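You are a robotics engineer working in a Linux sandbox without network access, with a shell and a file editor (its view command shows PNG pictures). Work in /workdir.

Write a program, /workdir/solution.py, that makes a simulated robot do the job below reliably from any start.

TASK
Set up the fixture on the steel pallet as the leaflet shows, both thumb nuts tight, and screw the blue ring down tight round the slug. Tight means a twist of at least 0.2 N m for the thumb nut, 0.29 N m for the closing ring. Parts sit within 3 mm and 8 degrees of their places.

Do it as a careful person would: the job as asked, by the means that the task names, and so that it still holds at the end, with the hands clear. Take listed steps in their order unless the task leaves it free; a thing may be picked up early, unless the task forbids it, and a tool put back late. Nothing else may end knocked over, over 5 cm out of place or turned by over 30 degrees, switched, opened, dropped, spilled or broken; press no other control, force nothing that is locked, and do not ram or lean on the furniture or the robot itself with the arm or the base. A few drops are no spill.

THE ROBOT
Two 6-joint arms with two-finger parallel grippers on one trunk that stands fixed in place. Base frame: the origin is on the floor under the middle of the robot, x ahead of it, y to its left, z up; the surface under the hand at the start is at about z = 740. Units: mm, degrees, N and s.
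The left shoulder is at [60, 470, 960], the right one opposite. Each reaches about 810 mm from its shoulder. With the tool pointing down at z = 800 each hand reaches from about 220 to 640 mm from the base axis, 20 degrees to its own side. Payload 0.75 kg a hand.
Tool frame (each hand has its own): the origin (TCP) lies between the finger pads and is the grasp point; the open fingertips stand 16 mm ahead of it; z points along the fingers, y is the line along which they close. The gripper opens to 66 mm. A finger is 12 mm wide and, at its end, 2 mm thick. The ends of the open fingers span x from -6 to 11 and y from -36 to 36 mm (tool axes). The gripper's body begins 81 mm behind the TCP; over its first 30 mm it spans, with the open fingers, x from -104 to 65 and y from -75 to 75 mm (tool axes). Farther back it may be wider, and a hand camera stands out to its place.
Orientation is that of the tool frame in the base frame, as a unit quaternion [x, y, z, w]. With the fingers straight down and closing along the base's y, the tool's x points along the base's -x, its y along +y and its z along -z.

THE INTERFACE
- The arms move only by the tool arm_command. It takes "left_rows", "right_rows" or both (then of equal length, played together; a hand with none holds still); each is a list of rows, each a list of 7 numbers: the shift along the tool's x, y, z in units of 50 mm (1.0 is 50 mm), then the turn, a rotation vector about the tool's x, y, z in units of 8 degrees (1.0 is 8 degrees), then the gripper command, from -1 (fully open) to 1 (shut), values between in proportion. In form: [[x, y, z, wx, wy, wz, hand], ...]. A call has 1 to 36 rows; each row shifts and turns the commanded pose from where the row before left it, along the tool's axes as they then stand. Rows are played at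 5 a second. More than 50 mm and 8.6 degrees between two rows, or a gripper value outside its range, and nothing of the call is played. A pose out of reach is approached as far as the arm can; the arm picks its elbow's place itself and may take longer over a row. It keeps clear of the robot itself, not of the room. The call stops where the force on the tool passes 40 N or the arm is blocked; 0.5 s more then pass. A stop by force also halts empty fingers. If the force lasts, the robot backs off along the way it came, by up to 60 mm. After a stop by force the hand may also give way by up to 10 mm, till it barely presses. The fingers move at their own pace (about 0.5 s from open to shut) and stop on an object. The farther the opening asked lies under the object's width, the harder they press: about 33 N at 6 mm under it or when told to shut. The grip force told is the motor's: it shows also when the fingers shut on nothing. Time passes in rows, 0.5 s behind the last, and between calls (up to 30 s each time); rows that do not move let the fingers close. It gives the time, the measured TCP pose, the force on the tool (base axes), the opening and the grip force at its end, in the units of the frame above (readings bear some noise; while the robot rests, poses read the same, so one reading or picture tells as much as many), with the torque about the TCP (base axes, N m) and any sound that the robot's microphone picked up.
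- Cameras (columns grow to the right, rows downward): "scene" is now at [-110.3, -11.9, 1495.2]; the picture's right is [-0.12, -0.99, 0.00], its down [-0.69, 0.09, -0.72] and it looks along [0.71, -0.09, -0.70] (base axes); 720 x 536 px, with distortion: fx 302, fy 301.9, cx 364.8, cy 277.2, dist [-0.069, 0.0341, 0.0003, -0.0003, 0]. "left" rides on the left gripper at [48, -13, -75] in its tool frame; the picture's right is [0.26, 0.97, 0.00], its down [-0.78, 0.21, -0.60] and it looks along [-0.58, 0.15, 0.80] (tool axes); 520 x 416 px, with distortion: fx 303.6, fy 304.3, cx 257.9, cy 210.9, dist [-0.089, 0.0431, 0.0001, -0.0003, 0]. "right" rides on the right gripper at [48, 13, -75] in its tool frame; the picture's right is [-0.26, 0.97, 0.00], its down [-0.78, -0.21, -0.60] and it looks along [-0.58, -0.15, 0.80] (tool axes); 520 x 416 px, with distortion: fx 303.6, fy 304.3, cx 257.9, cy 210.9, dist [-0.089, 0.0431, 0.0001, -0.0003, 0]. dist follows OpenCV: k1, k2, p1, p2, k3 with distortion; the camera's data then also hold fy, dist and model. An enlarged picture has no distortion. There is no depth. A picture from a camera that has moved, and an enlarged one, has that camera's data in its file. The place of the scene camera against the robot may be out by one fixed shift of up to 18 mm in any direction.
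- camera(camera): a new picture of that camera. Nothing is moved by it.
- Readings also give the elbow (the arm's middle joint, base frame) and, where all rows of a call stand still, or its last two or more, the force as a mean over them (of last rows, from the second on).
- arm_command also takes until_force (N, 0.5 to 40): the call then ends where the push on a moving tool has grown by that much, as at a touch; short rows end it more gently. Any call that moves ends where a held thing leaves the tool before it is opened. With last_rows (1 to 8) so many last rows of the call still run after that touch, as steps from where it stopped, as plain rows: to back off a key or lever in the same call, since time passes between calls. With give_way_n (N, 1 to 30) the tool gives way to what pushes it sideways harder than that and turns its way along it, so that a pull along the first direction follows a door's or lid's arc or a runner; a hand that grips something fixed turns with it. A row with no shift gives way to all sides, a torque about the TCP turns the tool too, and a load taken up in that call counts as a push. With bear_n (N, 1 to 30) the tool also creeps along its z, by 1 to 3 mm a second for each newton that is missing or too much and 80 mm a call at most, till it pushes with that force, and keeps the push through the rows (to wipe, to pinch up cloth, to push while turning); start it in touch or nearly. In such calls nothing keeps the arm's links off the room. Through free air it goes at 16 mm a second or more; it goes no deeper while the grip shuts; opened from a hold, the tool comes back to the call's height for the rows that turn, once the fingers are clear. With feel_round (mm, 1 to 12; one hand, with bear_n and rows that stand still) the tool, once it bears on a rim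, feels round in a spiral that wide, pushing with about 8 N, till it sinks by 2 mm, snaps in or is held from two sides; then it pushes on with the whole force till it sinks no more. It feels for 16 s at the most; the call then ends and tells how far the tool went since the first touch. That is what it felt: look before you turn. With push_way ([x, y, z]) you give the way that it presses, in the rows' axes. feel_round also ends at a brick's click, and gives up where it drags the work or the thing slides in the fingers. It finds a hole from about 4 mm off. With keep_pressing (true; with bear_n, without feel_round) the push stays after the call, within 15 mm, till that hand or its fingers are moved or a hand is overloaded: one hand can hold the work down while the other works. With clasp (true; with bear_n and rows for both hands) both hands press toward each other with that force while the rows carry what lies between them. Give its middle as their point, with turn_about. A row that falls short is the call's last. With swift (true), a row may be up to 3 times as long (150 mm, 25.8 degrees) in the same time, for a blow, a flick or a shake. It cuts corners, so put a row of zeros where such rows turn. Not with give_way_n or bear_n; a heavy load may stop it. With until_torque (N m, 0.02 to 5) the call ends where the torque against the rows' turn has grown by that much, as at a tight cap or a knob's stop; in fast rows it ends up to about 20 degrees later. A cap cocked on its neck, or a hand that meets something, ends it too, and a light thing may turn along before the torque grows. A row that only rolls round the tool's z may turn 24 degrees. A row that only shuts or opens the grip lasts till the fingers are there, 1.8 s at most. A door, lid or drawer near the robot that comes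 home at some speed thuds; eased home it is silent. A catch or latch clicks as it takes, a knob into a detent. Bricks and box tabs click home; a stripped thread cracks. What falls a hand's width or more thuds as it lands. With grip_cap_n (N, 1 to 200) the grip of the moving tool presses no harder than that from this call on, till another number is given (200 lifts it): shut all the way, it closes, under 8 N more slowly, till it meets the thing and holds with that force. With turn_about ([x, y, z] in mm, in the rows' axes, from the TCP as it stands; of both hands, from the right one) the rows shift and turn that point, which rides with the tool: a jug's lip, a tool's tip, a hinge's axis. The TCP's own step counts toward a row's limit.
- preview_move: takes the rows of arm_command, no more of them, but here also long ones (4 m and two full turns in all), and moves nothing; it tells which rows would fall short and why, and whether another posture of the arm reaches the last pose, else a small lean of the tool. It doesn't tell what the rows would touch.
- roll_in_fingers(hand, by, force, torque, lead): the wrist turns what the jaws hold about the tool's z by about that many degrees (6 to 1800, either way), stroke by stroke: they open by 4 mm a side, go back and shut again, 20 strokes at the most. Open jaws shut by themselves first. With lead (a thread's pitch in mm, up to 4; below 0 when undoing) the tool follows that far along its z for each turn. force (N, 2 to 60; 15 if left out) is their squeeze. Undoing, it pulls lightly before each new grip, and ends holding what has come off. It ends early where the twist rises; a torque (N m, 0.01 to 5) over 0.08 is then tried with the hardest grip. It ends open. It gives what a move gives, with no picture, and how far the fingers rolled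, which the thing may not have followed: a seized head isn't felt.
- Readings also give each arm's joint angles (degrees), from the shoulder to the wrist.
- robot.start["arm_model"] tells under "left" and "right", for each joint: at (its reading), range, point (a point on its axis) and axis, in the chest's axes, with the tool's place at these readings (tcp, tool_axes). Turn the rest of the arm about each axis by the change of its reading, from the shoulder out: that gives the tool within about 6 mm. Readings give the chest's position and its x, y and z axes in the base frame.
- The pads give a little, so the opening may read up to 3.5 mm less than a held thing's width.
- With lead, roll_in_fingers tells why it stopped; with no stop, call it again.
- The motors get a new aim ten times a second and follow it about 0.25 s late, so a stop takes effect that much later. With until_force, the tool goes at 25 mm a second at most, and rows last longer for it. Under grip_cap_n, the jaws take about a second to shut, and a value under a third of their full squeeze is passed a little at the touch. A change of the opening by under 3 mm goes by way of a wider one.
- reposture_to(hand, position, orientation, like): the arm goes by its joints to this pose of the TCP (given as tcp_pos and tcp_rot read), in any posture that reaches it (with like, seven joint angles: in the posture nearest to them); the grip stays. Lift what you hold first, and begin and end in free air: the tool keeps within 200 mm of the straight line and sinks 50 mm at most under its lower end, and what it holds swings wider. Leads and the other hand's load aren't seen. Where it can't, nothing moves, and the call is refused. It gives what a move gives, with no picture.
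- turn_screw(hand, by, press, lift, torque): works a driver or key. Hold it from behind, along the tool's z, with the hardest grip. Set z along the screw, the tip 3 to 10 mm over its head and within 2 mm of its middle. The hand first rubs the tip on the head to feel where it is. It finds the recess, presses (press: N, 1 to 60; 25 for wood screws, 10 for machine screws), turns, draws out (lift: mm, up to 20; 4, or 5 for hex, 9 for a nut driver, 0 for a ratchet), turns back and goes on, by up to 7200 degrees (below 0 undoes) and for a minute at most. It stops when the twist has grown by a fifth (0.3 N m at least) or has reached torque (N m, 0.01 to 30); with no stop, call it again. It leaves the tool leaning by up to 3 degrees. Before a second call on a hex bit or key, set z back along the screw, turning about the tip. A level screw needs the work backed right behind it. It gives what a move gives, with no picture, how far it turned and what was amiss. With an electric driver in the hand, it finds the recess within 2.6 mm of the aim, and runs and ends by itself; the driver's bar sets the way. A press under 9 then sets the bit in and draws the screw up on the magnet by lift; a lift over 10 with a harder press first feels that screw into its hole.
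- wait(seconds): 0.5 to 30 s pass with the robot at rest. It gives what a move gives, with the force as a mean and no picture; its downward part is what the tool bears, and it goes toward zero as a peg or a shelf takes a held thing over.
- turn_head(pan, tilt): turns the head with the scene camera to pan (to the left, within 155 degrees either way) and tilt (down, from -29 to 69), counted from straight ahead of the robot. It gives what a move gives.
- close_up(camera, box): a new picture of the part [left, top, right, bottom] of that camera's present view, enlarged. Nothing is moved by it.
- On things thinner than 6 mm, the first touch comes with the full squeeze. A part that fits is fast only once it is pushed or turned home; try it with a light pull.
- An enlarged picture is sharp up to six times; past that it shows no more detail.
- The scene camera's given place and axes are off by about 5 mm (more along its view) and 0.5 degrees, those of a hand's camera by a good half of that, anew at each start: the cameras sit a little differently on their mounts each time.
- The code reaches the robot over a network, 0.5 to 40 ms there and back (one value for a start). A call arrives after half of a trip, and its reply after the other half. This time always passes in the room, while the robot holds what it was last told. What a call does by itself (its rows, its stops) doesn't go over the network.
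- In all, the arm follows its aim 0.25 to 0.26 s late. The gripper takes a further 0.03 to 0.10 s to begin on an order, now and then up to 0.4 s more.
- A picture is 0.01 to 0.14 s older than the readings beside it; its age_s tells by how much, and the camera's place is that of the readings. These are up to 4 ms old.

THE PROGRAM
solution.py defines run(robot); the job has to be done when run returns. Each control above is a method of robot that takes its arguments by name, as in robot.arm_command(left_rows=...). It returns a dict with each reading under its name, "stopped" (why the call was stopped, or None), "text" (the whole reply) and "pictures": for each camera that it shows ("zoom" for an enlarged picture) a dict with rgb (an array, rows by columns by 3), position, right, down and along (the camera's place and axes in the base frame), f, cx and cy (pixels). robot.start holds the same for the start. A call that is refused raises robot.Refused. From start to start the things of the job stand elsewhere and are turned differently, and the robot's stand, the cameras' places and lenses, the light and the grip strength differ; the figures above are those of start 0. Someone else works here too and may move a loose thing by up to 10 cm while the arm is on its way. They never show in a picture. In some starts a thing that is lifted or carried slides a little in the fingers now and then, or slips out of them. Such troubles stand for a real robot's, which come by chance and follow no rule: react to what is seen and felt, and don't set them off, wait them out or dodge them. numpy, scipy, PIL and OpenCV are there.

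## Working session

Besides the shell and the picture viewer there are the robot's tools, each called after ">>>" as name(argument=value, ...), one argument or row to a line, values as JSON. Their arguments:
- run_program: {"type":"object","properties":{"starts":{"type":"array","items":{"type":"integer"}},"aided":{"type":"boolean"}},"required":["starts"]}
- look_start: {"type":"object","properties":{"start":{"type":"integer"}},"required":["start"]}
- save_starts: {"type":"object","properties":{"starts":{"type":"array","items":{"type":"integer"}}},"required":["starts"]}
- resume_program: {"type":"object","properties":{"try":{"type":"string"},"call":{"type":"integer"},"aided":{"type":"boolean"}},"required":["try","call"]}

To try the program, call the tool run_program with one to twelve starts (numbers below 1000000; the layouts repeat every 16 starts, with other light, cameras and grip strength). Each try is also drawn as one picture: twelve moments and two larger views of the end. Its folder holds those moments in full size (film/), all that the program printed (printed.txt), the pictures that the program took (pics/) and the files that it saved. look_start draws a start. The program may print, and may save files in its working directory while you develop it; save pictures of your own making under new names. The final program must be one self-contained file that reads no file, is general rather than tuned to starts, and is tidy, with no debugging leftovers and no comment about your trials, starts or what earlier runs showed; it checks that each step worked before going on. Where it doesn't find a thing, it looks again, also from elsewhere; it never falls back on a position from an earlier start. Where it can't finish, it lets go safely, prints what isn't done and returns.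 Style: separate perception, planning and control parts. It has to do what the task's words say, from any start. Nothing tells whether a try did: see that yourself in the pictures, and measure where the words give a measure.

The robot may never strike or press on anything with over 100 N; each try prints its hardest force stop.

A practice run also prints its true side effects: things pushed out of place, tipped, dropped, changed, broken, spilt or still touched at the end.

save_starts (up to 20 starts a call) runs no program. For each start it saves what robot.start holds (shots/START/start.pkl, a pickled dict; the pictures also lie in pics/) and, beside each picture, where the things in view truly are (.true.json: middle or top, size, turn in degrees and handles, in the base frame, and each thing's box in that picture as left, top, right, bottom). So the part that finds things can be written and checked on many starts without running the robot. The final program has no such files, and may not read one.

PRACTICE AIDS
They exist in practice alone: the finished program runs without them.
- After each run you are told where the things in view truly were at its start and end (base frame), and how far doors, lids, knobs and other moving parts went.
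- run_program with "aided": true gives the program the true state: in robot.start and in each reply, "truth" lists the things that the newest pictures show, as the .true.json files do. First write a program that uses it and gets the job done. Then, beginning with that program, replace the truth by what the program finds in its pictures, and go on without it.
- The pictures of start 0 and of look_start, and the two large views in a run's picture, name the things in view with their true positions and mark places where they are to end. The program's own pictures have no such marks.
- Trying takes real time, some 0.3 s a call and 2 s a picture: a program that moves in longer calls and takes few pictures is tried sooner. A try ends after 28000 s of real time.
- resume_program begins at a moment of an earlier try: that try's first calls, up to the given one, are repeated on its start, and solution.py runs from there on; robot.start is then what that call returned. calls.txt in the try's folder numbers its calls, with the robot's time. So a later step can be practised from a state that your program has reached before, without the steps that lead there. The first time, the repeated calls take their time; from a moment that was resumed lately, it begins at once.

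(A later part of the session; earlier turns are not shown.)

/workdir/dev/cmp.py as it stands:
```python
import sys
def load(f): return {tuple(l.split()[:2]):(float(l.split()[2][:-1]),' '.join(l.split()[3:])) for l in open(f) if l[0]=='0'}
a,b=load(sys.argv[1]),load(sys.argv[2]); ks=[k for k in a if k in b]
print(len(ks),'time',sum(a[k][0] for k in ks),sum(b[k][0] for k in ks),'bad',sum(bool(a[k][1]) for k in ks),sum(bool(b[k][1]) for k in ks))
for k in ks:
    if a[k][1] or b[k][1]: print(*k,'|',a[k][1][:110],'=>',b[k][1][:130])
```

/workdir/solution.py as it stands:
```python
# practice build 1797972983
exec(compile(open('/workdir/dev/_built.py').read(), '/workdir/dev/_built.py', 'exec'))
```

```bash
cd /workdir; cat src/g_arm.py; cat dev/build.py; cat dev/e15.py
```

```text
class Calibration:
    """A Kalman filter for where a tool truly is, given its joint readings.

    Its state holds joint offsets, the joints' sag under the arm's own weight, a shift of the
    arm's base and a twist of the tool.
    """

    SIGMA = np.r_[[0.7, 0.7, 1.0, 2.6, 2.6, 2.8], [0.3, 0.3, 0.5, 0.8, 0.8, 0.3], [10, 10, 4], spread(1.0, 0.5)]

    def __init__(self, chain):
        self.chain = chain
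        self.state, self.covariance = np.zeros(21), np.diag(self.SIGMA ** 2)

    def doubted(self):
        """A copy that is nearly as unsure as at first."""
        other = Calibration(self.chain)
        other.state, other.covariance = self.state, self.covariance + 0.6 * other.covariance
        return other

    def leverage(self, q):
        """How hard a weight at the hand bends each joint, about 1 at the most."""
        return -self.chain.jacobian(q, back=90)[2] / np.radians([1, 550, 300, 110, 110, 1e6])

    def pose(self, q):
        bent = q + self.state[:6] + self.state[6:12] * self.leverage(q)
        return shift(self.state[12:15]) @ self.chain.forward(bent) @ screw(self.state[15:], 0 * Z)

    def bare(self, poses):
        """Poses of the tool, less the errors at both ends of the chain."""
        return shift(-self.state[12:15]) @ poses @ inverse(screw(self.state[15:], 0 * Z))

    def solve(self, pose):
        """The joint readings at which the tool is truly at this pose."""
        pose = self.bare(pose)
        offsets = self.state[:6] + self.state[6:12] * self.leverage(self.chain.solve(pose) - self.state[:6])
        return self.chain.solve(pose, offsets[2]) - offsets

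    def sensitivity(self, q):
        joints = self.chain.jacobian(q)
        return np.hstack([joints, joints * self.leverage(q), np.eye(6)[:, :3], np.kron(np.eye(2), self.pose(q)[:3, :3])])

    def doubt(self, q):
        """The covariance of the tool's pose."""
        rows = self.sensitivity(q)
        return rows @ self.covariance @ rows.T + np.diag(spread(0.1, 0.03) ** 2)

    def learn(self, q, twist, covariance):
        """Takes in what a fit found, which began from doubt(q)."""
        before = self.doubt(q)
        gain = self.covariance @ self.sensitivity(q).T @ np.linalg.inv(before)
        self.state = self.state + gain @ twist
        self.covariance = self.covariance - gain @ (before - covariance) @ gain.T

    def loosen(self, variances):
        """Lets the joint offsets wander, as they do with travel and load."""
        self.covariance[range(6), range(6)] += variances


class Friction:
    """A Kalman filter for each joint: how far its aim is off, and by what play it trails the aim."""

    SCATTER = np.array([0.09, 0.15, 0.22, 0.12, 0.16, 0.14])
    SOFTNESS = np.array([0.3, 1.0, 0.6, 0.5, 0.6, 0.4])

    def __init__(self):
        self.play = np.array([0.10, 1.10, 0.30, 0.14, 0.18, 0.14])
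        self.covariance = np.zeros((6, 2, 2))
        self.covariance[:, 1, 1] = (0.25 * self.play) ** 2
        self.loosen(0.6)

    def loosen(self, degrees):
        self.covariance[:, 0, 0] += (degrees * self.SOFTNESS) ** 2

    def learn(self, way, misses):
        """Takes in by how much the joints that moved missed their goals; gives the errors of their aims."""
        rows = np.stack([np.abs(way), -way], 1)
        linked = np.einsum('jab,jb->ja', self.covariance, rows)
        gain = linked / ((rows * linked).sum(1) + self.SCATTER ** 2)[:, None]
        self.play = (self.play + gain[:, 1] * misses).clip(0.03, 1.8)
        self.covariance -= gain[:, :, None] * linked[:, None, :]
        self.covariance[:, 1, 1] += (0.03 * self.play * way) ** 2
        return gain[:, 0] * misses


class Arm:
    """One soft arm. Its aims lead the joints by their play in a move, and rest on them afterwards."""

    FULL_OPENING, PAD_GIVE = 66.0, 1.5

    def __init__(self, link, side):
        self.link, self.side = link, side
        self.chain = Chain(link.reading['arm_model'][side], link.CHEST)
        self.calibration, self.friction = Calibration(self.chain), Friction()
        self.q = self.read_joints(link.reading)
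        self.aim = self.q.copy()
        self.opening = self.FULL_OPENING
        self.load = self.hold = self.grip_width = None
        self.mount = inverse(self.chain.forward(self.q)) @ View(link.reading['pictures'][side]).pose

    # ---- state

    def read_joints(self, reading):
        """Joint angles from the coarse joint readings and the finer reading of the tool's pose."""
        q = self.chain.from_reading(reading[f'{self.side}_joint angles'])
        pose = frame(Rotation.from_quat(reading[f'{self.side}_tcp_rot']).as_matrix(), reading[f'{self.side}_tcp_pos'])
        weights = 1 / spread(0.12, 0.06)
        rows = np.vstack([self.chain.jacobian(q) * weights[:, None], np.eye(6) / 0.04])
        return q + np.linalg.lstsq(rows, np.r_[twist_to(self.chain.forward(q), pose) * weights, np.zeros(6)])[0]

    def refresh(self):
        q = self.read_joints(self.link.reading)
        self.calibration.loosen(0.0006 * np.abs(q - self.q) + 0.003 * np.minimum(np.abs(q - self.q), 1.0))
        self.q = q
        self.carry_load()

    def carry_load(self):
        if self.load:
            self.load.pose = self.pose @ self.hold

    @property
    def pose(self):
        return self.calibration.pose(self.q)

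    @property
    def width(self):
        return self.link.reading[f'{self.side}_gripper_width']

    @property
    def force(self):
        return np.array(self.link.reading[f'{self.side}_contact_force'])

    @property
    def twist(self):
        """The torque against a clockwise turn about the vertical."""
        return self.link.reading[f'{self.side}_torque'][2]

    def bodies(self, pose):
        """The fingers and the palm at a pose of the tool."""
        width = self.width + self.PAD_GIVE * bool(self.load)
        fingers = [Body('finger', pose @ shift(side * width / 2 * Y), FINGERS[side]) for side in (-1, 1)]
        return fingers + [Body('palm', pose)]

    # ---- motion

    def rows(self, aims):
        """Rows of arm_command that take the aim through these joint angles."""
        poses = [self.chain.forward(aim) for aim in [self.aim] + aims]
        rows = []
        for start, end in zip(poses, poses[1:]):
            distance, angle = gap(start, end)
            rolls = distance < 1e-6 and norm(start[:3, 2] - end[:3, 2]) < 1e-8
            count = int(max(distance / 48, angle / (23.5 if rolls else 7.8))) + 1
            stops = [between(start, end, k / count) for k in range(count + 1)]
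            for a, b in zip(stops, stops[1:]):
                twist = (twist_to(np.eye(4), inverse(a) @ b) / spread(50.0, 8.0)).round(7)
                rows.append([*map(float, twist), 1 - 2 * self.opening / self.FULL_OPENING])
        return rows

    def command(self, aims, **options):
        """Plays aims; gives why the arm stopped early, if it did."""
        rows, stopped = self.rows(aims), None
        while rows and not stopped:
            reply = self.link.call('arm_command', **{f'{self.side}_rows': rows[:36]}, **options)
            stopped = reply['stopped'] or ('a pose was out of reach' if 'out of reach' in reply['text'] else None)
            rows = rows[36:]
        self.aim = aims[-1]
        if stopped:
            self.forget_aim()
        return stopped

    def forget_aim(self):
        self.aim = self.q.copy()
        self.friction.loosen(1.0)

    def lead(self, path):
        """The aims that take the joints through a path, and the way that each joint moves last."""
        way, turned, aims = np.zeros(6), self.q, []
        for q in path:
            moves = np.where(way * (q - turned) > 0, True, np.abs(q - turned) > np.where(way, 0.1, 0.03))
            way, turned = np.where(moves, np.sign(q - turned), way), np.where(moves, q, turned)
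            aims.append(turned + way * self.friction.play)
        return aims, way, turned

    def follow(self, path, **options):
        """Takes the joints through a path in free air, a row for each point."""
        start = self.q
        aims, way, end = self.lead(path)
        stopped = self.command(aims + [aims[-1]] * (1 + (len(aims) > 1)) + [end], **options)
        if not stopped:
            self.friction.loosen(0.03 + 0.012 * np.abs(end - start).max())
            self.aim = self.aim + self.friction.learn(way, self.q - end) + 0.5 * (way == 0) * (self.q - end)
        return stopped

    def push(self, path, **options):
        """Like follow, but the arm may be held back on its way, and then keeps pushing."""
        aims = self.lead(path)[0]
        return self.command(aims + aims[-1:], **options)

    def relax(self):
        self.command([self.q])

    def line(self, goal, step, start=None):
        """The joints' path for a straight move of the tool, gentle at both ends."""
        start = self.pose if start is None else start
        distance, angle = gap(start, goal)
        return [self.calibration.solve(between(start, goal, share)) for share in eased(max(distance / step, angle / 5))]

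    def through(self, poses, step):
        """The joints' path through poses that lie close together, at an even pace."""
        joints = np.array([self.calibration.solve(pose) for pose in poses])
        gaps = np.array([gap(a, b) for a, b in zip(poses, poses[1:])]) / (step, 7)
        rows = np.cumsum(np.r_[0, np.c_[gaps, np.abs(np.diff(joints, axis=0)) / 7].max(1)])
        return list(np.array([np.interp(eased(rows[-1]) * rows[-1], rows, joint) for joint in joints.T]).T)

    def move(self, goal, step=25.0, **options):
        return self.follow(self.line(goal, step), **options)

    def dip(self, depth):
        """The joint angles after sinking by the shoulder alone, which leaves the other joints at rest."""
        return self.q + np.eye(6)[1] * depth / -self.chain.jacobian(self.q)[2, 1]

    def trim(self, goal, point, tolerance, axes, tries):
        """Brings the tool to a pose by as few joints as will do; gives the miss as a share of the tolerance.

        The miss is judged at a point that rides with the tool, along the columns of axes.
        """
        for attempt in range(2 * tries + 1):
            pose = self.pose
            judge = np.eye(6)
            judge[:3, 3:] = np.cross(carry(pose, point) - pose[:3, 3], np.eye(3))
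            judge[:3] = np.linalg.solve(axes, judge[:3])
            judge /= tolerance[:, None]
            miss, rows = judge @ twist_to(pose, goal), judge @ self.chain.jacobian(self.q)
            worst = max(norm(miss[:2]), *np.abs(miss[2:]))
            if worst < 1 + 0.6 * attempt / tries or attempt == 2 * tries:
                return worst
            options = []
            for chosen in np.array(list(itertools.product((0, 1), repeat=6))[1:]):
                used = rows * chosen
                change = np.linalg.solve(used.T @ used + 0.3 * np.eye(6), used.T @ miss)
                options.append((((miss - used @ change) ** 2).sum() + 0.6 * ((used * Friction.SCATTER) ** 2).sum(), change))
            self.follow([self.q + min(options, key=lambda option: option[0])[1]])

    def set_opening(self, opening, **options):
        self.opening = float(np.clip(opening, 0, self.FULL_OPENING))
        self.command([self.aim], **options)


def eased(count):
    """Shares of a move of so many full steps, with shorter steps at both ends."""
    steps = np.ones(max(int(np.ceil(count)), 1))
    if count > 1.5:
        steps = np.r_[0.45, np.ones(int(np.ceil(count - 1.2))), 0.55, 0.2]
    return np.cumsum(steps) / steps.sum()


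class Link:
    """The robot, with its latest reading and both arms."""

    CHEST = np.array([0.0, 0.0, 960.0])

    def __init__(self, robot):
        self.robot, self.reading = robot, robot.start
        self.arms = [Arm(self, side) for side in ('left', 'right')]

    def call(self, name, **arguments):
        try:
            self.reading = getattr(self.robot, name)(**arguments)
        except self.robot.Refused as refusal:
            raise Setback(f'the robot refused a call: {refusal}') from refusal
        for arm in self.arms:
            arm.refresh()
        return self.reading

    def close_up(self, camera, zoom=1.0, way=Z):
        """An enlarged picture round a direction given in the camera's axes."""
        lens = self.robot.start['pictures'][camera]
        size = np.array(lens['rgb'].shape[1::-1])
        middle = np.array([lens['cx'], lens['cy']]) + lens['f'] * way[:2] / max(way[2], 1e-3)
        corner = (middle - size / zoom / 2).clip(0, size - size / zoom)
        box = [int(round(edge)) for edge in (*corner, *(corner + size / zoom))]
        return View(self.robot.close_up(camera=camera, box=box)['pictures']['zoom'])
import sys,glob,time
src=''.join(open(f).read() for f in sorted(glob.glob('/workdir/src/[a-z]_*.py')))
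if len(sys.argv)>1:
    src="import os\nos.environ['OPENBLAS_NUM_THREADS']='1'\n"+src+'\n_run = globals().get("run")\ndef main(robot): _run(robot)\n'+open('/workdir/dev/hooks.py').read()+''.join(open(f'/workdir/dev/{a}.py').read() for a in sys.argv[1:] if a!='-')
    open('/workdir/dev/_built.py','w').write(src)
    src=f"# practice build {time.time():.0f}\nexec(compile(open('/workdir/dev/_built.py').read(), '/workdir/dev/_built.py', 'exec'))\n"
else:
    src=''.join(l for l in src.splitlines(True) if not l.lstrip().startswith('say(') and not l.rstrip().endswith('# dev'))
open('/workdir/solution.py','w').write(src)

# put parts into odd stances with the robot, then let the normal planner bring them upright
TIME_CAP = 1500
class Fake:
    def __init__(s, pose): s.pose, s.hover = pose, 18
def put_odd(job, part, stance, rnd):
    H = job.handler; P = H.planner
    for it in range(4):
        spots = P.free_spots(part, 10); rnd.shuffle(spots)
        poses = [resting(part, spot @ turn(Z, yaw) @ stance) for spot in spots[:4] for yaw in range(int(rnd.uniform(0, 30)), 360, 30)]
        search = Search(P, part, [Fake(p) for p in poses if P.has_room(part, p, 5)]); plan = search.solve()
        if plan.arm is None:
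            plan = search.solve('upright', [spot @ turn(Z, yaw) for spot in spots for yaw in range(0, 360, 45)])
        if plan.arm is None: return False
        last = plan.seat is not None; plan.seat = None
        say('ODD', part.kind, plan.arm.side, plan.grasp.lean, last)
        H.carry_out(part, plan)
        if last and gap(part.pose, plan.end)[1] < 15: return True
def work(self):
    self.begin(); rnd = np.random.default_rng(int(os.getcwd().split('start')[-1]))
    groups = {g[0].kind: g for g in self.groups}
    for kind, stance in (('jaw', turn(X, 90)), ('ring', turn(X, 90)), ('jaw', turn(X, 90)), ('nut', turn(X, 90)), ('jaw', turn(X, 90))):
        try:
            part = [p for p in self.loose(kind)][int(rnd.integers(len(self.loose(kind))))]
            if not put_odd(self, part, stance, rnd): say('FAILED to place', kind); continue
        except Setback as e: say('SETBACK odd', e)
        self.world.bodies.remove(part) if part in self.world.bodies else 0
        trouble = True
        for it in range(9):
            try:
                if trouble: self.recover([])
                trouble = False
                odd = [p for p in self.loose(kind) if p.axis[2] < 0.95]
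                if not odd:
                    if it == 0 or checked: say('BORNE', 1.0 + it); break
                    checked = trouble = True; continue
                checked = False
                plan = self.handler.planner.transfer(odd[0], groups[kind])
                if plan.arm is None: self.world.refute(odd[0]); raise Setback('no plan')
                say('PLAN', kind, plan.arm.side, f'cost {plan.cost:.2f} lean {plan.grasp.lean} depth {plan.grasp.depth} seat {bool(plan.seat)}', odd[0].middle, plan.start[:3, 1], plan.start[:3, 2], plan.end[:3, 3], plan.end[:3, 2])
                if plan.seat: plan.seat, plan.end = None, self.handler.planner.free_spots(odd[0], 1)[0] @ frame(plan.end[:3, :3])
                self.handler.carry_out(odd[0], plan)
            except Setback as e: say('SETBACK', e); trouble = True; checked = False
        else: say('FAILED', kind)
Job.work = work
```

```bash
sleep 570; wc -l /tmp/r2?.txt
```

```text
  31 /tmp/r2a.txt
  47 /tmp/r2b.txt
  78 total
```

```bash
for i in $(seq 57); do pgrep -f t36.py >/dev/null || break; sleep 10; done; wc -l /tmp/r2?.txt
```

```text
  54 /tmp/r2a.txt
  85 /tmp/r2b.txt
 139 total
```

```bash
cd /workdir/dev; pgrep -f t36.py; cat /tmp/r2a.txt /tmp/r2b.txt > /tmp/r2.txt; python3 cmp.py /tmp/r1.txt /tmp/r2.txt | cut -c1-260
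```

```text
139 time 1504.0 1547.0 bad 21 20
024_start18 2 | nut0.54[-17. 7. 18.]t48/45@[622.0, -308.0, 751.0] => nut0.54[-17. 7. 18.]t48/45@[622.0, -308.0, 751.0]
025_start32 5 | missing ['jaw'] => 
025_start32 6 | missing ['jaw'] => missing ['jaw']
025_start36 10 | missing ['ring'] => missing ['ring']
025_start36 12 | missing ['ring'] => missing ['ring']
025_start36 14 | missing ['ring'] => missing ['ring']
025_start36 16 | missing ['ring'] => missing ['ring']
025_start36 18 | missing ['ring'] => missing ['ring']
025_start36 6 | missing ['ring'] => missing ['ring']
025_start36 8 | missing ['ring'] => missing ['ring']
026_start40 2 | pin0.56[-12. 1. 15.]t0/0@[450.0, -62.0, 784.0] => pin0.56[-12. 1. 15.]t0/0@[450.0, -62.0, 784.0]
027_start52 11 | missing ['ring'] => missing ['ring']
027_start52 13 | missing ['ring'] => missing ['ring']
027_start52 15 | missing ['ring'] => missing ['ring']
027_start52 17 | missing ['ring'] => missing ['ring']
027_start52 19 | missing ['ring'] => missing ['ring']
027_start52 3 | missing ['ring'] => missing ['ring']
027_start52 5 | missing ['ring'] => missing ['ring']
027_start52 7 | missing ['ring'] => missing ['ring']
027_start52 9 | missing ['ring'] => missing ['ring']
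030_start65 5 | jaw0.92[ 7. -4. 5.]t85/90@[477.0, -159.0, 766.0] => jaw0.92[ 7. -4. 5.]t85/90@[477.0, -159.0, 766.0]
```

```bash
cd /workdir/dev; cat t9.py | head -30; (OPENBLAS_NUM_THREADS=1 python3 t9.py 0 1 2 3 4 5 6 7 > /tmp/a.txt 2>&1 &) ; OPENBLAS_NUM_THREADS=1 python3 t9.py 8 9 10 11 12 13 14 15 > /tmp/b.txt 2>&1; sleep 15; cat /tmp/a.txt /tmp/b.txt | cut -c1-330
```

```text
from lib import *
N={'steel pallet':'pallet','fixture kit board':'board','dowel pin':'pin','riser plate':'riser','chuck body':'chuck','soft jaw':'jaw','slim aluminium slug':'slug','thumb nut':'nut','closing ring':'ring'}
for s in map(int,sys.argv[1:]):
    t0=time.time(); v=stitch(survey_views(s),1500); th=[t for t in truth(s) if t['name'] in N]
    pal,board=locate_kit(v); t1=time.time()
    off=np.array([t for t in th if t['name']=='steel pallet'][0]['centre'])-pal.middle
    F=Finder(v,board); known=[pal,board]; out=[]
    for kind in ('holder','riser','chuck','ring','slug','jaw','jaw','nut','nut','pin','pin'):
        sc,b=F.find(kind,known)
        if b is None: out.append(kind+' NONE'); continue
        known.append(b)
        if kind=='holder': out.append(f'hold {sc:.2f}'); continue
        t=min([t for t in th if N[t['name']]==kind],key=lambda t:norm(t['centre']-b.middle-off))
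        e=b.middle+off-t['centre']; tl=angle_between(b.axis,Z); 
        bad=norm(e)>3.5 or abs(tl-t['tilt'])>5 or sc<.55
        out.append(f"{kind} {sc:.2f}"+(f" !!{e.round(0)} tilt {tl:.0f}/{t['tilt']}" if bad else ''))
    print(s,off.round(0),f'{t1-t0:.1f}s {time.time()-t1:.1f}s',' '.join(out),flush=True)
    im=draw(v,known); im[F.paper>0]//=2; cv2.imwrite(f'/workdir/v/s{s}.png',im)
    pickle.dump((v.pose,[(b.kind,b.pose) for b in known]),open(f'/tmp/world{s}.pkl','wb'))
    T=Terrain(F,known); im=cv2.applyColorMap(((T.heights-740)*2).clip(0,255).astype(np.uint8),cv2.COLORMAP_JET)
    for b in known:
        for c in ((b.skin[:,:2]-T.corner)/5).round().astype(int)[::1]: 
            if b.kind!='board' or 1: im[c[0],c[1]]=(90,90,90) if b.kind=='board' else (255,255,255)
    cv2.imwrite(f'/workdir/v/t{s}.png',im[::-1,::-1][10:150])
0 [-9.  7. -1.] 2.4s 14.3s hold 0.90 riser 0.89 chuck 0.75 ring 0.76 slug 0.67 jaw 0.75 jaw 0.66 nut 0.76 nut 0.74 pin 0.67 pin 0.65
1 [-4.  6. -1.] 2.4s 10.4s hold 0.97 riser 0.95 chuck 0.87 ring 0.75 slug 0.75 jaw 0.85 jaw 0.82 nut 0.77 nut 0.77 pin 0.84 pin 0.68
2 [ 2. -0. -1.] 2.1s 18.1s hold 0.95 riser 0.93 chuck 0.81 ring 0.66 slug 0.72 jaw 0.82 jaw 0.75 nut 0.71 nut 0.52 !![-3. -1.  0.] tilt 46/46 pin 0.81 pin 0.79
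3 [ 5. -1. -1.] 2.0s 10.5s hold 0.96 riser 0.87 chuck 0.87 ring 0.68 slug 0.69 jaw 0.86 jaw 0.89 nut 0.81 nut 0.73 pin 0.79 pin 0.77
4 [ 1. -7. -1.] 2.1s 11.5s hold 0.93 riser 0.88 chuck 0.76 ring 0.74 slug 0.62 jaw 0.81 jaw 0.82 nut 0.78 nut 0.80 pin 0.77 pin 0.63
5 [  4. -10.  -1.] 2.1s 14.4s hold 0.98 riser 0.95 chuck 0.86 ring 0.78 slug 0.68 jaw 0.86 jaw 0.80 nut 0.80 nut 0.69 !![-1. -3. -1.] tilt 31/47 pin 0.68 pin 0.59
6 [13.  0. -1.] 1.9s 9.7s hold 0.94 riser 0.92 chuck 0.86 ring 0.74 slug 0.67 jaw 0.82 jaw 0.69 nut 0.78 nut 0.73 pin 0.83 pin 0.70
7 [ 9.  1. -1.] 2.2s 11.4s hold 0.95 riser 0.91 chuck 0.86 ring 0.74 slug 0.80 jaw 0.82 jaw 0.71 nut 0.80 nut 0.77 pin 0.66 pin 0.75
8 [ 8. -5. -1.] 2.5s 32.0s hold 0.92 riser 0.55 chuck 0.69 ring 0.71 slug 0.64 jaw 0.75 jaw 0.63 nut 0.75 nut 0.75 pin 0.67 pin 0.65
9 [ 3. -2. -1.] 2.6s 7.3s hold 0.96 riser 0.88 chuck 0.84 ring 0.78 slug 0.70 jaw 0.80 jaw 0.78 nut 0.79 nut 0.76 pin 0.76 pin 0.84
10 [-11.   0.  -1.] 1.9s 13.5s hold 0.97 riser 0.91 chuck 0.83 ring 0.76 slug 0.73 jaw 0.82 jaw 0.79 nut 0.77 nut 0.71 pin 0.72 pin 0.56
11 [-15.  -2.  -1.] 2.1s 7.8s hold 0.97 riser 0.94 chuck 0.82 ring 0.77 slug 0.73 jaw 0.85 jaw 0.65 nut 0.78 nut 0.79 pin 0.74 pin 0.73
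12 [-8.  6. -1.] 2.5s 10.8s hold 0.94 riser 0.87 chuck 0.86 ring 0.79 slug 0.77 jaw 0.84 jaw 0.73 nut 0.77 nut 0.74 pin 0.75 pin 0.72
13 [ 4. -2. -1.] 2.0s 18.1s hold 0.94 riser 0.92 chuck 0.82 ring 0.74 slug 0.66 jaw 0.85 jaw 0.81 nut 0.76 nut 0.57 !![ 2. -2.  4.] tilt 125/44 pin 0.69 pin 0.59
14 [ 4.  4. -1.] 2.4s 12.1s hold 0.95 riser 0.87 chuck 0.85 ring 0.75 slug 0.72 jaw 0.83 jaw 0.84 nut 0.77 nut 0.69 pin 0.73 pin 0.71
15 [ 9. -2. -1.] 2.6s 8.8s hold 0.94 riser 0.85 chuck 0.82 ring 0.76 slug 0.78 jaw 0.79 jaw 0.81 nut 0.77 nut 0.72 pin 0.82 pin 0.74
```

```bash
cd /workdir; python3 dev/build.py e15; cat solution.py
```

```text
# practice build 1797980506
exec(compile(open('/workdir/dev/_built.py').read(), '/workdir/dev/_built.py', 'exec'))
```

>>> run_program(
  starts=[83,85,89,92],
  aided=true,
)

```text
start 83: the program ran to its end; ended at 1179 s after 634 calls; force stops 0; side effects: none; picture: runs/031_start83/film.png
truly, at the start (base frame, mm): dowel pin middle [308.0, 190.0, 778.0], turned 180.0 degrees; dowel pin middle [443.0, -64.0, 778.0], turned 172.0 degrees; riser plate middle [409.0, 323.0, 765.0], turned -99.0 degrees; chuck body middle [555.0, 125.0, 776.0], turned -80.0 degrees; soft jaw middle [400.0, -85.0, 777.0], turned -90.0 degrees; soft jaw middle [400.0, -160.0, 777.0], turned -90.0 degrees; slim aluminium slug middle [295.0, 109.0, 787.0], turned -135.0 degrees; thumb nut middle [536.0, -202.0, 766.0], turned 107.0 degrees; thumb nut middle [452.0, -105.0, 766.0], turned 51.0 degrees; closing ring middle [294.0, 3.0, 773.0], turned -180.0 degrees; steel pallet middle [400.0, 50.0, 792.0], turned -90.0 degrees; fixture kit board middle [410.0, 50.0, 759.0], turned -90.0 degrees; knurled collet nut middle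 [490.0, 430.0, 752.0], turned 90.0 degrees; white banded end mill middle [509.0, 499.0, 781.0], turned -90.0 degrees; knurled collet nut middle [556.0, 430.0, 752.0], turned 90.0 degrees; yellow banded spot drill middle [557.0, 499.0, 781.0], turned -90.0 degrees
truly, at the end (base frame, mm): dowel pin middle [308.0, 190.0, 778.0], turned 180.0 degrees; dowel pin middle [443.0, -64.0, 778.0], turned 172.0 degrees; riser plate middle [409.0, 324.0, 764.0], turned -99.0 degrees; chuck body middle [555.0, 125.0, 776.0], turned -80.0 degrees; soft jaw middle [363.0, -103.0, 766.0], turned 176.0 degrees; soft jaw middle [315.0, -144.0, 766.0], turned -149.0 degrees; slim aluminium slug middle [289.0, 107.0, 787.0], turned -148.0 degrees; thumb nut middle [536.0, -202.0, 766.0], turned 107.0 degrees; thumb nut middle [431.0, 190.0, 766.0], turned 129.0 degrees; closing ring middle [287.0, 20.0, 773.0], turned -122.0 degrees; white banded end mill middle [509.0, 499.0, 781.0], turned -90.0 degrees; knurled collet nut middle [490.0, 430.0, 752.0], turned 90.0 degrees; yellow collet middle [509.0, 551.0, 760.0], turned -90.0 degrees; yellow banded spot drill middle [557.0, 499.0, 781.0], turned -90.0 degrees; knurled collet nut middle [556.0, 430.0, 752.0], turned 90.0 degrees; blue collet middle [557.0, 551.0, 760.0], turned -90.0 degrees
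Not done: a dowel pin is not in place; a dowel pin is not in place; the riser is not in place; the chuck body is not in place; a thumb nut is not in place; a thumb nut is not in place; a soft jaw is not in place; a soft jaw is not in place; the slug is not in place; the ring is not in place.
real 1228 cpu 516

start 85: the program ran to its end; ended at 1101 s after 552 calls; force stops 0; side effects: none; picture: runs/031_start85/film.png
truly, at the start (base frame, mm): dowel pin middle [362.0, 30.0, 778.0], turned -169.0 degrees; dowel pin middle [417.0, -46.0, 778.0], turned 78.0 degrees; riser plate middle [445.0, 285.0, 765.0], turned -90.0 degrees; chuck body middle [577.0, 253.0, 776.0], turned 85.0 degrees; soft jaw middle [450.0, -35.0, 777.0], turned -90.0 degrees; soft jaw middle [450.0, -110.0, 777.0], turned -90.0 degrees; slim aluminium slug middle [399.0, -142.0, 787.0], turned -51.0 degrees; thumb nut middle [299.0, -103.0, 752.0], turned 42.0 degrees; thumb nut middle [518.0, -152.0, 766.0], turned -25.0 degrees; closing ring middle [608.0, 111.0, 773.0], turned 152.0 degrees; steel pallet middle [450.0, 100.0, 792.0], turned -90.0 degrees; fixture kit board middle [460.0, 100.0, 759.0], turned -90.0 degrees
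truly, at the end (base frame, mm): dowel pin middle [362.0, 30.0, 778.0], turned -169.0 degrees; dowel pin middle [417.0, -46.0, 778.0], turned 79.0 degrees; riser plate middle [445.0, 285.0, 765.0], turned -90.0 degrees; chuck body middle [577.0, 253.0, 776.0], turned 85.0 degrees; soft jaw middle [392.0, -91.0, 766.0], turned 36.0 degrees; soft jaw middle [368.0, 177.0, 766.0], turned 85.0 degrees; slim aluminium slug middle [399.0, -142.0, 787.0], turned -52.0 degrees; thumb nut middle [359.0, 102.0, 766.0], turned -76.0 degrees; thumb nut middle [518.0, -152.0, 766.0], turned -25.0 degrees; closing ring middle [561.0, 100.0, 773.0], turned 129.0 degrees; knurled collet nut middle [540.0, 480.0, 752.0], turned 90.0 degrees; white banded end mill middle [559.0, 549.0, 781.0], turned -90.0 degrees; yellow collet middle [559.0, 601.0, 760.0], turned -90.0 degrees; yellow banded spot drill middle [607.0, 549.0, 781.0], turned -90.0 degrees; knurled collet nut middle [606.0, 480.0, 752.0], turned 90.0 degrees; blue collet middle [607.0, 601.0, 760.0], turned -90.0 degrees
Not done: a dowel pin is not in place; a dowel pin is not in place; the riser is not in place; the chuck body is not in place; a thumb nut is not in place; a thumb nut is not in place; a soft jaw is not in place; a soft jaw is not in place; the slug is not in place; the ring is not in place.
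real 1113 cpu 456

start 89: the program ran to its end; ended at 807 s after 456 calls; force stops 0; side effects: none; picture: runs/031_start89/film.png
truly, at the start (base frame, mm): dowel pin middle [395.0, 177.0, 778.0], turned 127.0 degrees; dowel pin middle [330.0, 141.0, 778.0], turned -80.0 degrees; riser plate middle [464.0, 268.0, 765.0], turned 139.0 degrees; chuck body middle [588.0, 126.0, 776.0], turned -84.0 degrees; soft jaw middle [450.0, -135.0, 777.0], turned -90.0 degrees; soft jaw middle [450.0, -210.0, 777.0], turned -90.0 degrees; slim aluminium slug middle [290.0, -186.0, 769.0], turned 164.0 degrees; thumb nut middle [347.0, 76.0, 766.0], turned 152.0 degrees; thumb nut middle [356.0, -248.0, 766.0], turned 75.0 degrees; closing ring middle [602.0, -143.0, 773.0], turned -105.0 degrees; steel pallet middle [450.0, 0.0, 792.0], turned -90.0 degrees; fixture kit board middle [460.0, 0.0, 759.0], turned -90.0 degrees; knurled collet nut middle [540.0, 380.0, 752.0], turned 90.0 degrees
truly, at the end (base frame, mm): dowel pin middle [395.0, 177.0, 778.0], turned 127.0 degrees; dowel pin middle [330.0, 141.0, 778.0], turned -80.0 degrees; riser plate middle [464.0, 268.0, 765.0], turned 139.0 degrees; chuck body middle [588.0, 126.0, 776.0], turned -84.0 degrees; soft jaw middle [340.0, -69.0, 766.0], turned -80.0 degrees; soft jaw middle [287.0, 103.0, 748.0], turned 0.0 degrees; slim aluminium slug middle [290.0, -186.0, 769.0], turned 164.0 degrees; thumb nut middle [347.0, 76.0, 766.0], turned 152.0 degrees; thumb nut middle [362.0, 5.0, 766.0], turned -25.0 degrees; closing ring middle [602.0, -143.0, 773.0], turned -105.0 degrees; white banded end mill middle [559.0, 449.0, 781.0], turned -90.0 degrees; yellow collet middle [559.0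, 501.0, 760.0], turned -90.0 degrees; knurled collet nut middle [540.0, 380.0, 752.0], turned 90.0 degrees; yellow banded spot drill middle [607.0, 449.0, 781.0], turned -90.0 degrees; blue collet middle [607.0, 501.0, 760.0], turned -90.0 degrees; knurled collet nut middle [606.0, 380.0, 752.0], turned 90.0 degrees
Not done: a dowel pin is not in place; a dowel pin is not in place; the riser is not in place; the chuck body is not in place; a thumb nut is not in place; a thumb nut is not in place; a soft jaw is not in place; a soft jaw is not in place; the slug is not in place; the ring is not in place.
real 812 cpu 286

start 92: the program ran to its end; ended at 817 s after 429 calls; force stops 3, the hardest at 47 N; side effects: none; picture: runs/031_start92/film.png
truly, at the start (base frame, mm): dowel pin middle [331.0, -130.0, 778.0], turned -25.0 degrees; dowel pin middle [491.0, -65.0, 778.0], turned -136.0 degrees; riser plate middle [348.0, 244.0, 759.0], turned 18.0 degrees; chuck body middle [541.0, 44.0, 776.0], turned -179.0 degrees; soft jaw middle [400.0, -185.0, 777.0], turned -90.0 degrees; soft jaw middle [400.0, -260.0, 777.0], turned -90.0 degrees; slim aluminium slug middle [444.0, -262.0, 787.0], turned 9.0 degrees; thumb nut middle [548.0, -303.0, 766.0], turned -1.0 degrees; thumb nut middle [358.0, -273.0, 766.0], turned -159.0 degrees; closing ring middle [553.0, -99.0, 773.0], turned -121.0 degrees; steel pallet middle [400.0, -50.0, 792.0], turned -90.0 degrees; fixture kit board middle [410.0, -50.0, 759.0], turned -90.0 degrees; fixture leaflet middle [730.0, 75.0, 873.0], turned -90.0 degrees; knurled collet nut middle [490.0, 330.0, 752.0], turned 90.0 degrees; knurled collet nut middle [556.0, 330.0, 752.0], turned 90.0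 degrees
truly, at the end (base frame, mm): dowel pin middle [331.0, -130.0, 778.0], turned -25.0 degrees; dowel pin middle [491.0, -65.0, 778.0], turned -136.0 degrees; riser plate middle [348.0, 244.0, 759.0], turned 18.0 degrees; chuck body middle [541.0, 44.0, 776.0], turned -179.0 degrees; soft jaw middle [296.0, -152.0, 766.0], turned -76.0 degrees; soft jaw middle [472.0, -287.0, 766.0], turned -135.0 degrees; slim aluminium slug middle [444.0, -262.0, 787.0], turned 9.0 degrees; thumb nut middle [548.0, -303.0, 766.0], turned -1.0 degrees; thumb nut middle [309.0, -210.0, 766.0], turned -167.0 degrees; closing ring middle [276.0, -83.0, 773.0], turned 33.0 degrees; white banded end mill middle [509.0, 399.0, 781.0], turned -90.0 degrees; yellow collet middle [509.0, 451.0, 760.0], turned -90.0 degrees; yellow banded spot drill middle [557.0, 399.0, 781.0], turned -90.0 degrees; knurled collet nut middle [490.0, 330.0, 752.0], turned 90.0 degrees; blue collet middle [557.0, 451.0, 760.0], turned -90.0 degrees; red banded ball mill middle [605.0, 399.0, 781.0], turned -90.0 degrees
Not done: a dowel pin is not in place; a dowel pin is not in place; the riser is not in place; the chuck body is not in place; a thumb nut is not in place; a thumb nut is not in place; a soft jaw is not in place; a soft jaw is not in place; the slug is not in place; the ring is not in place.
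real 934 cpu 394
```

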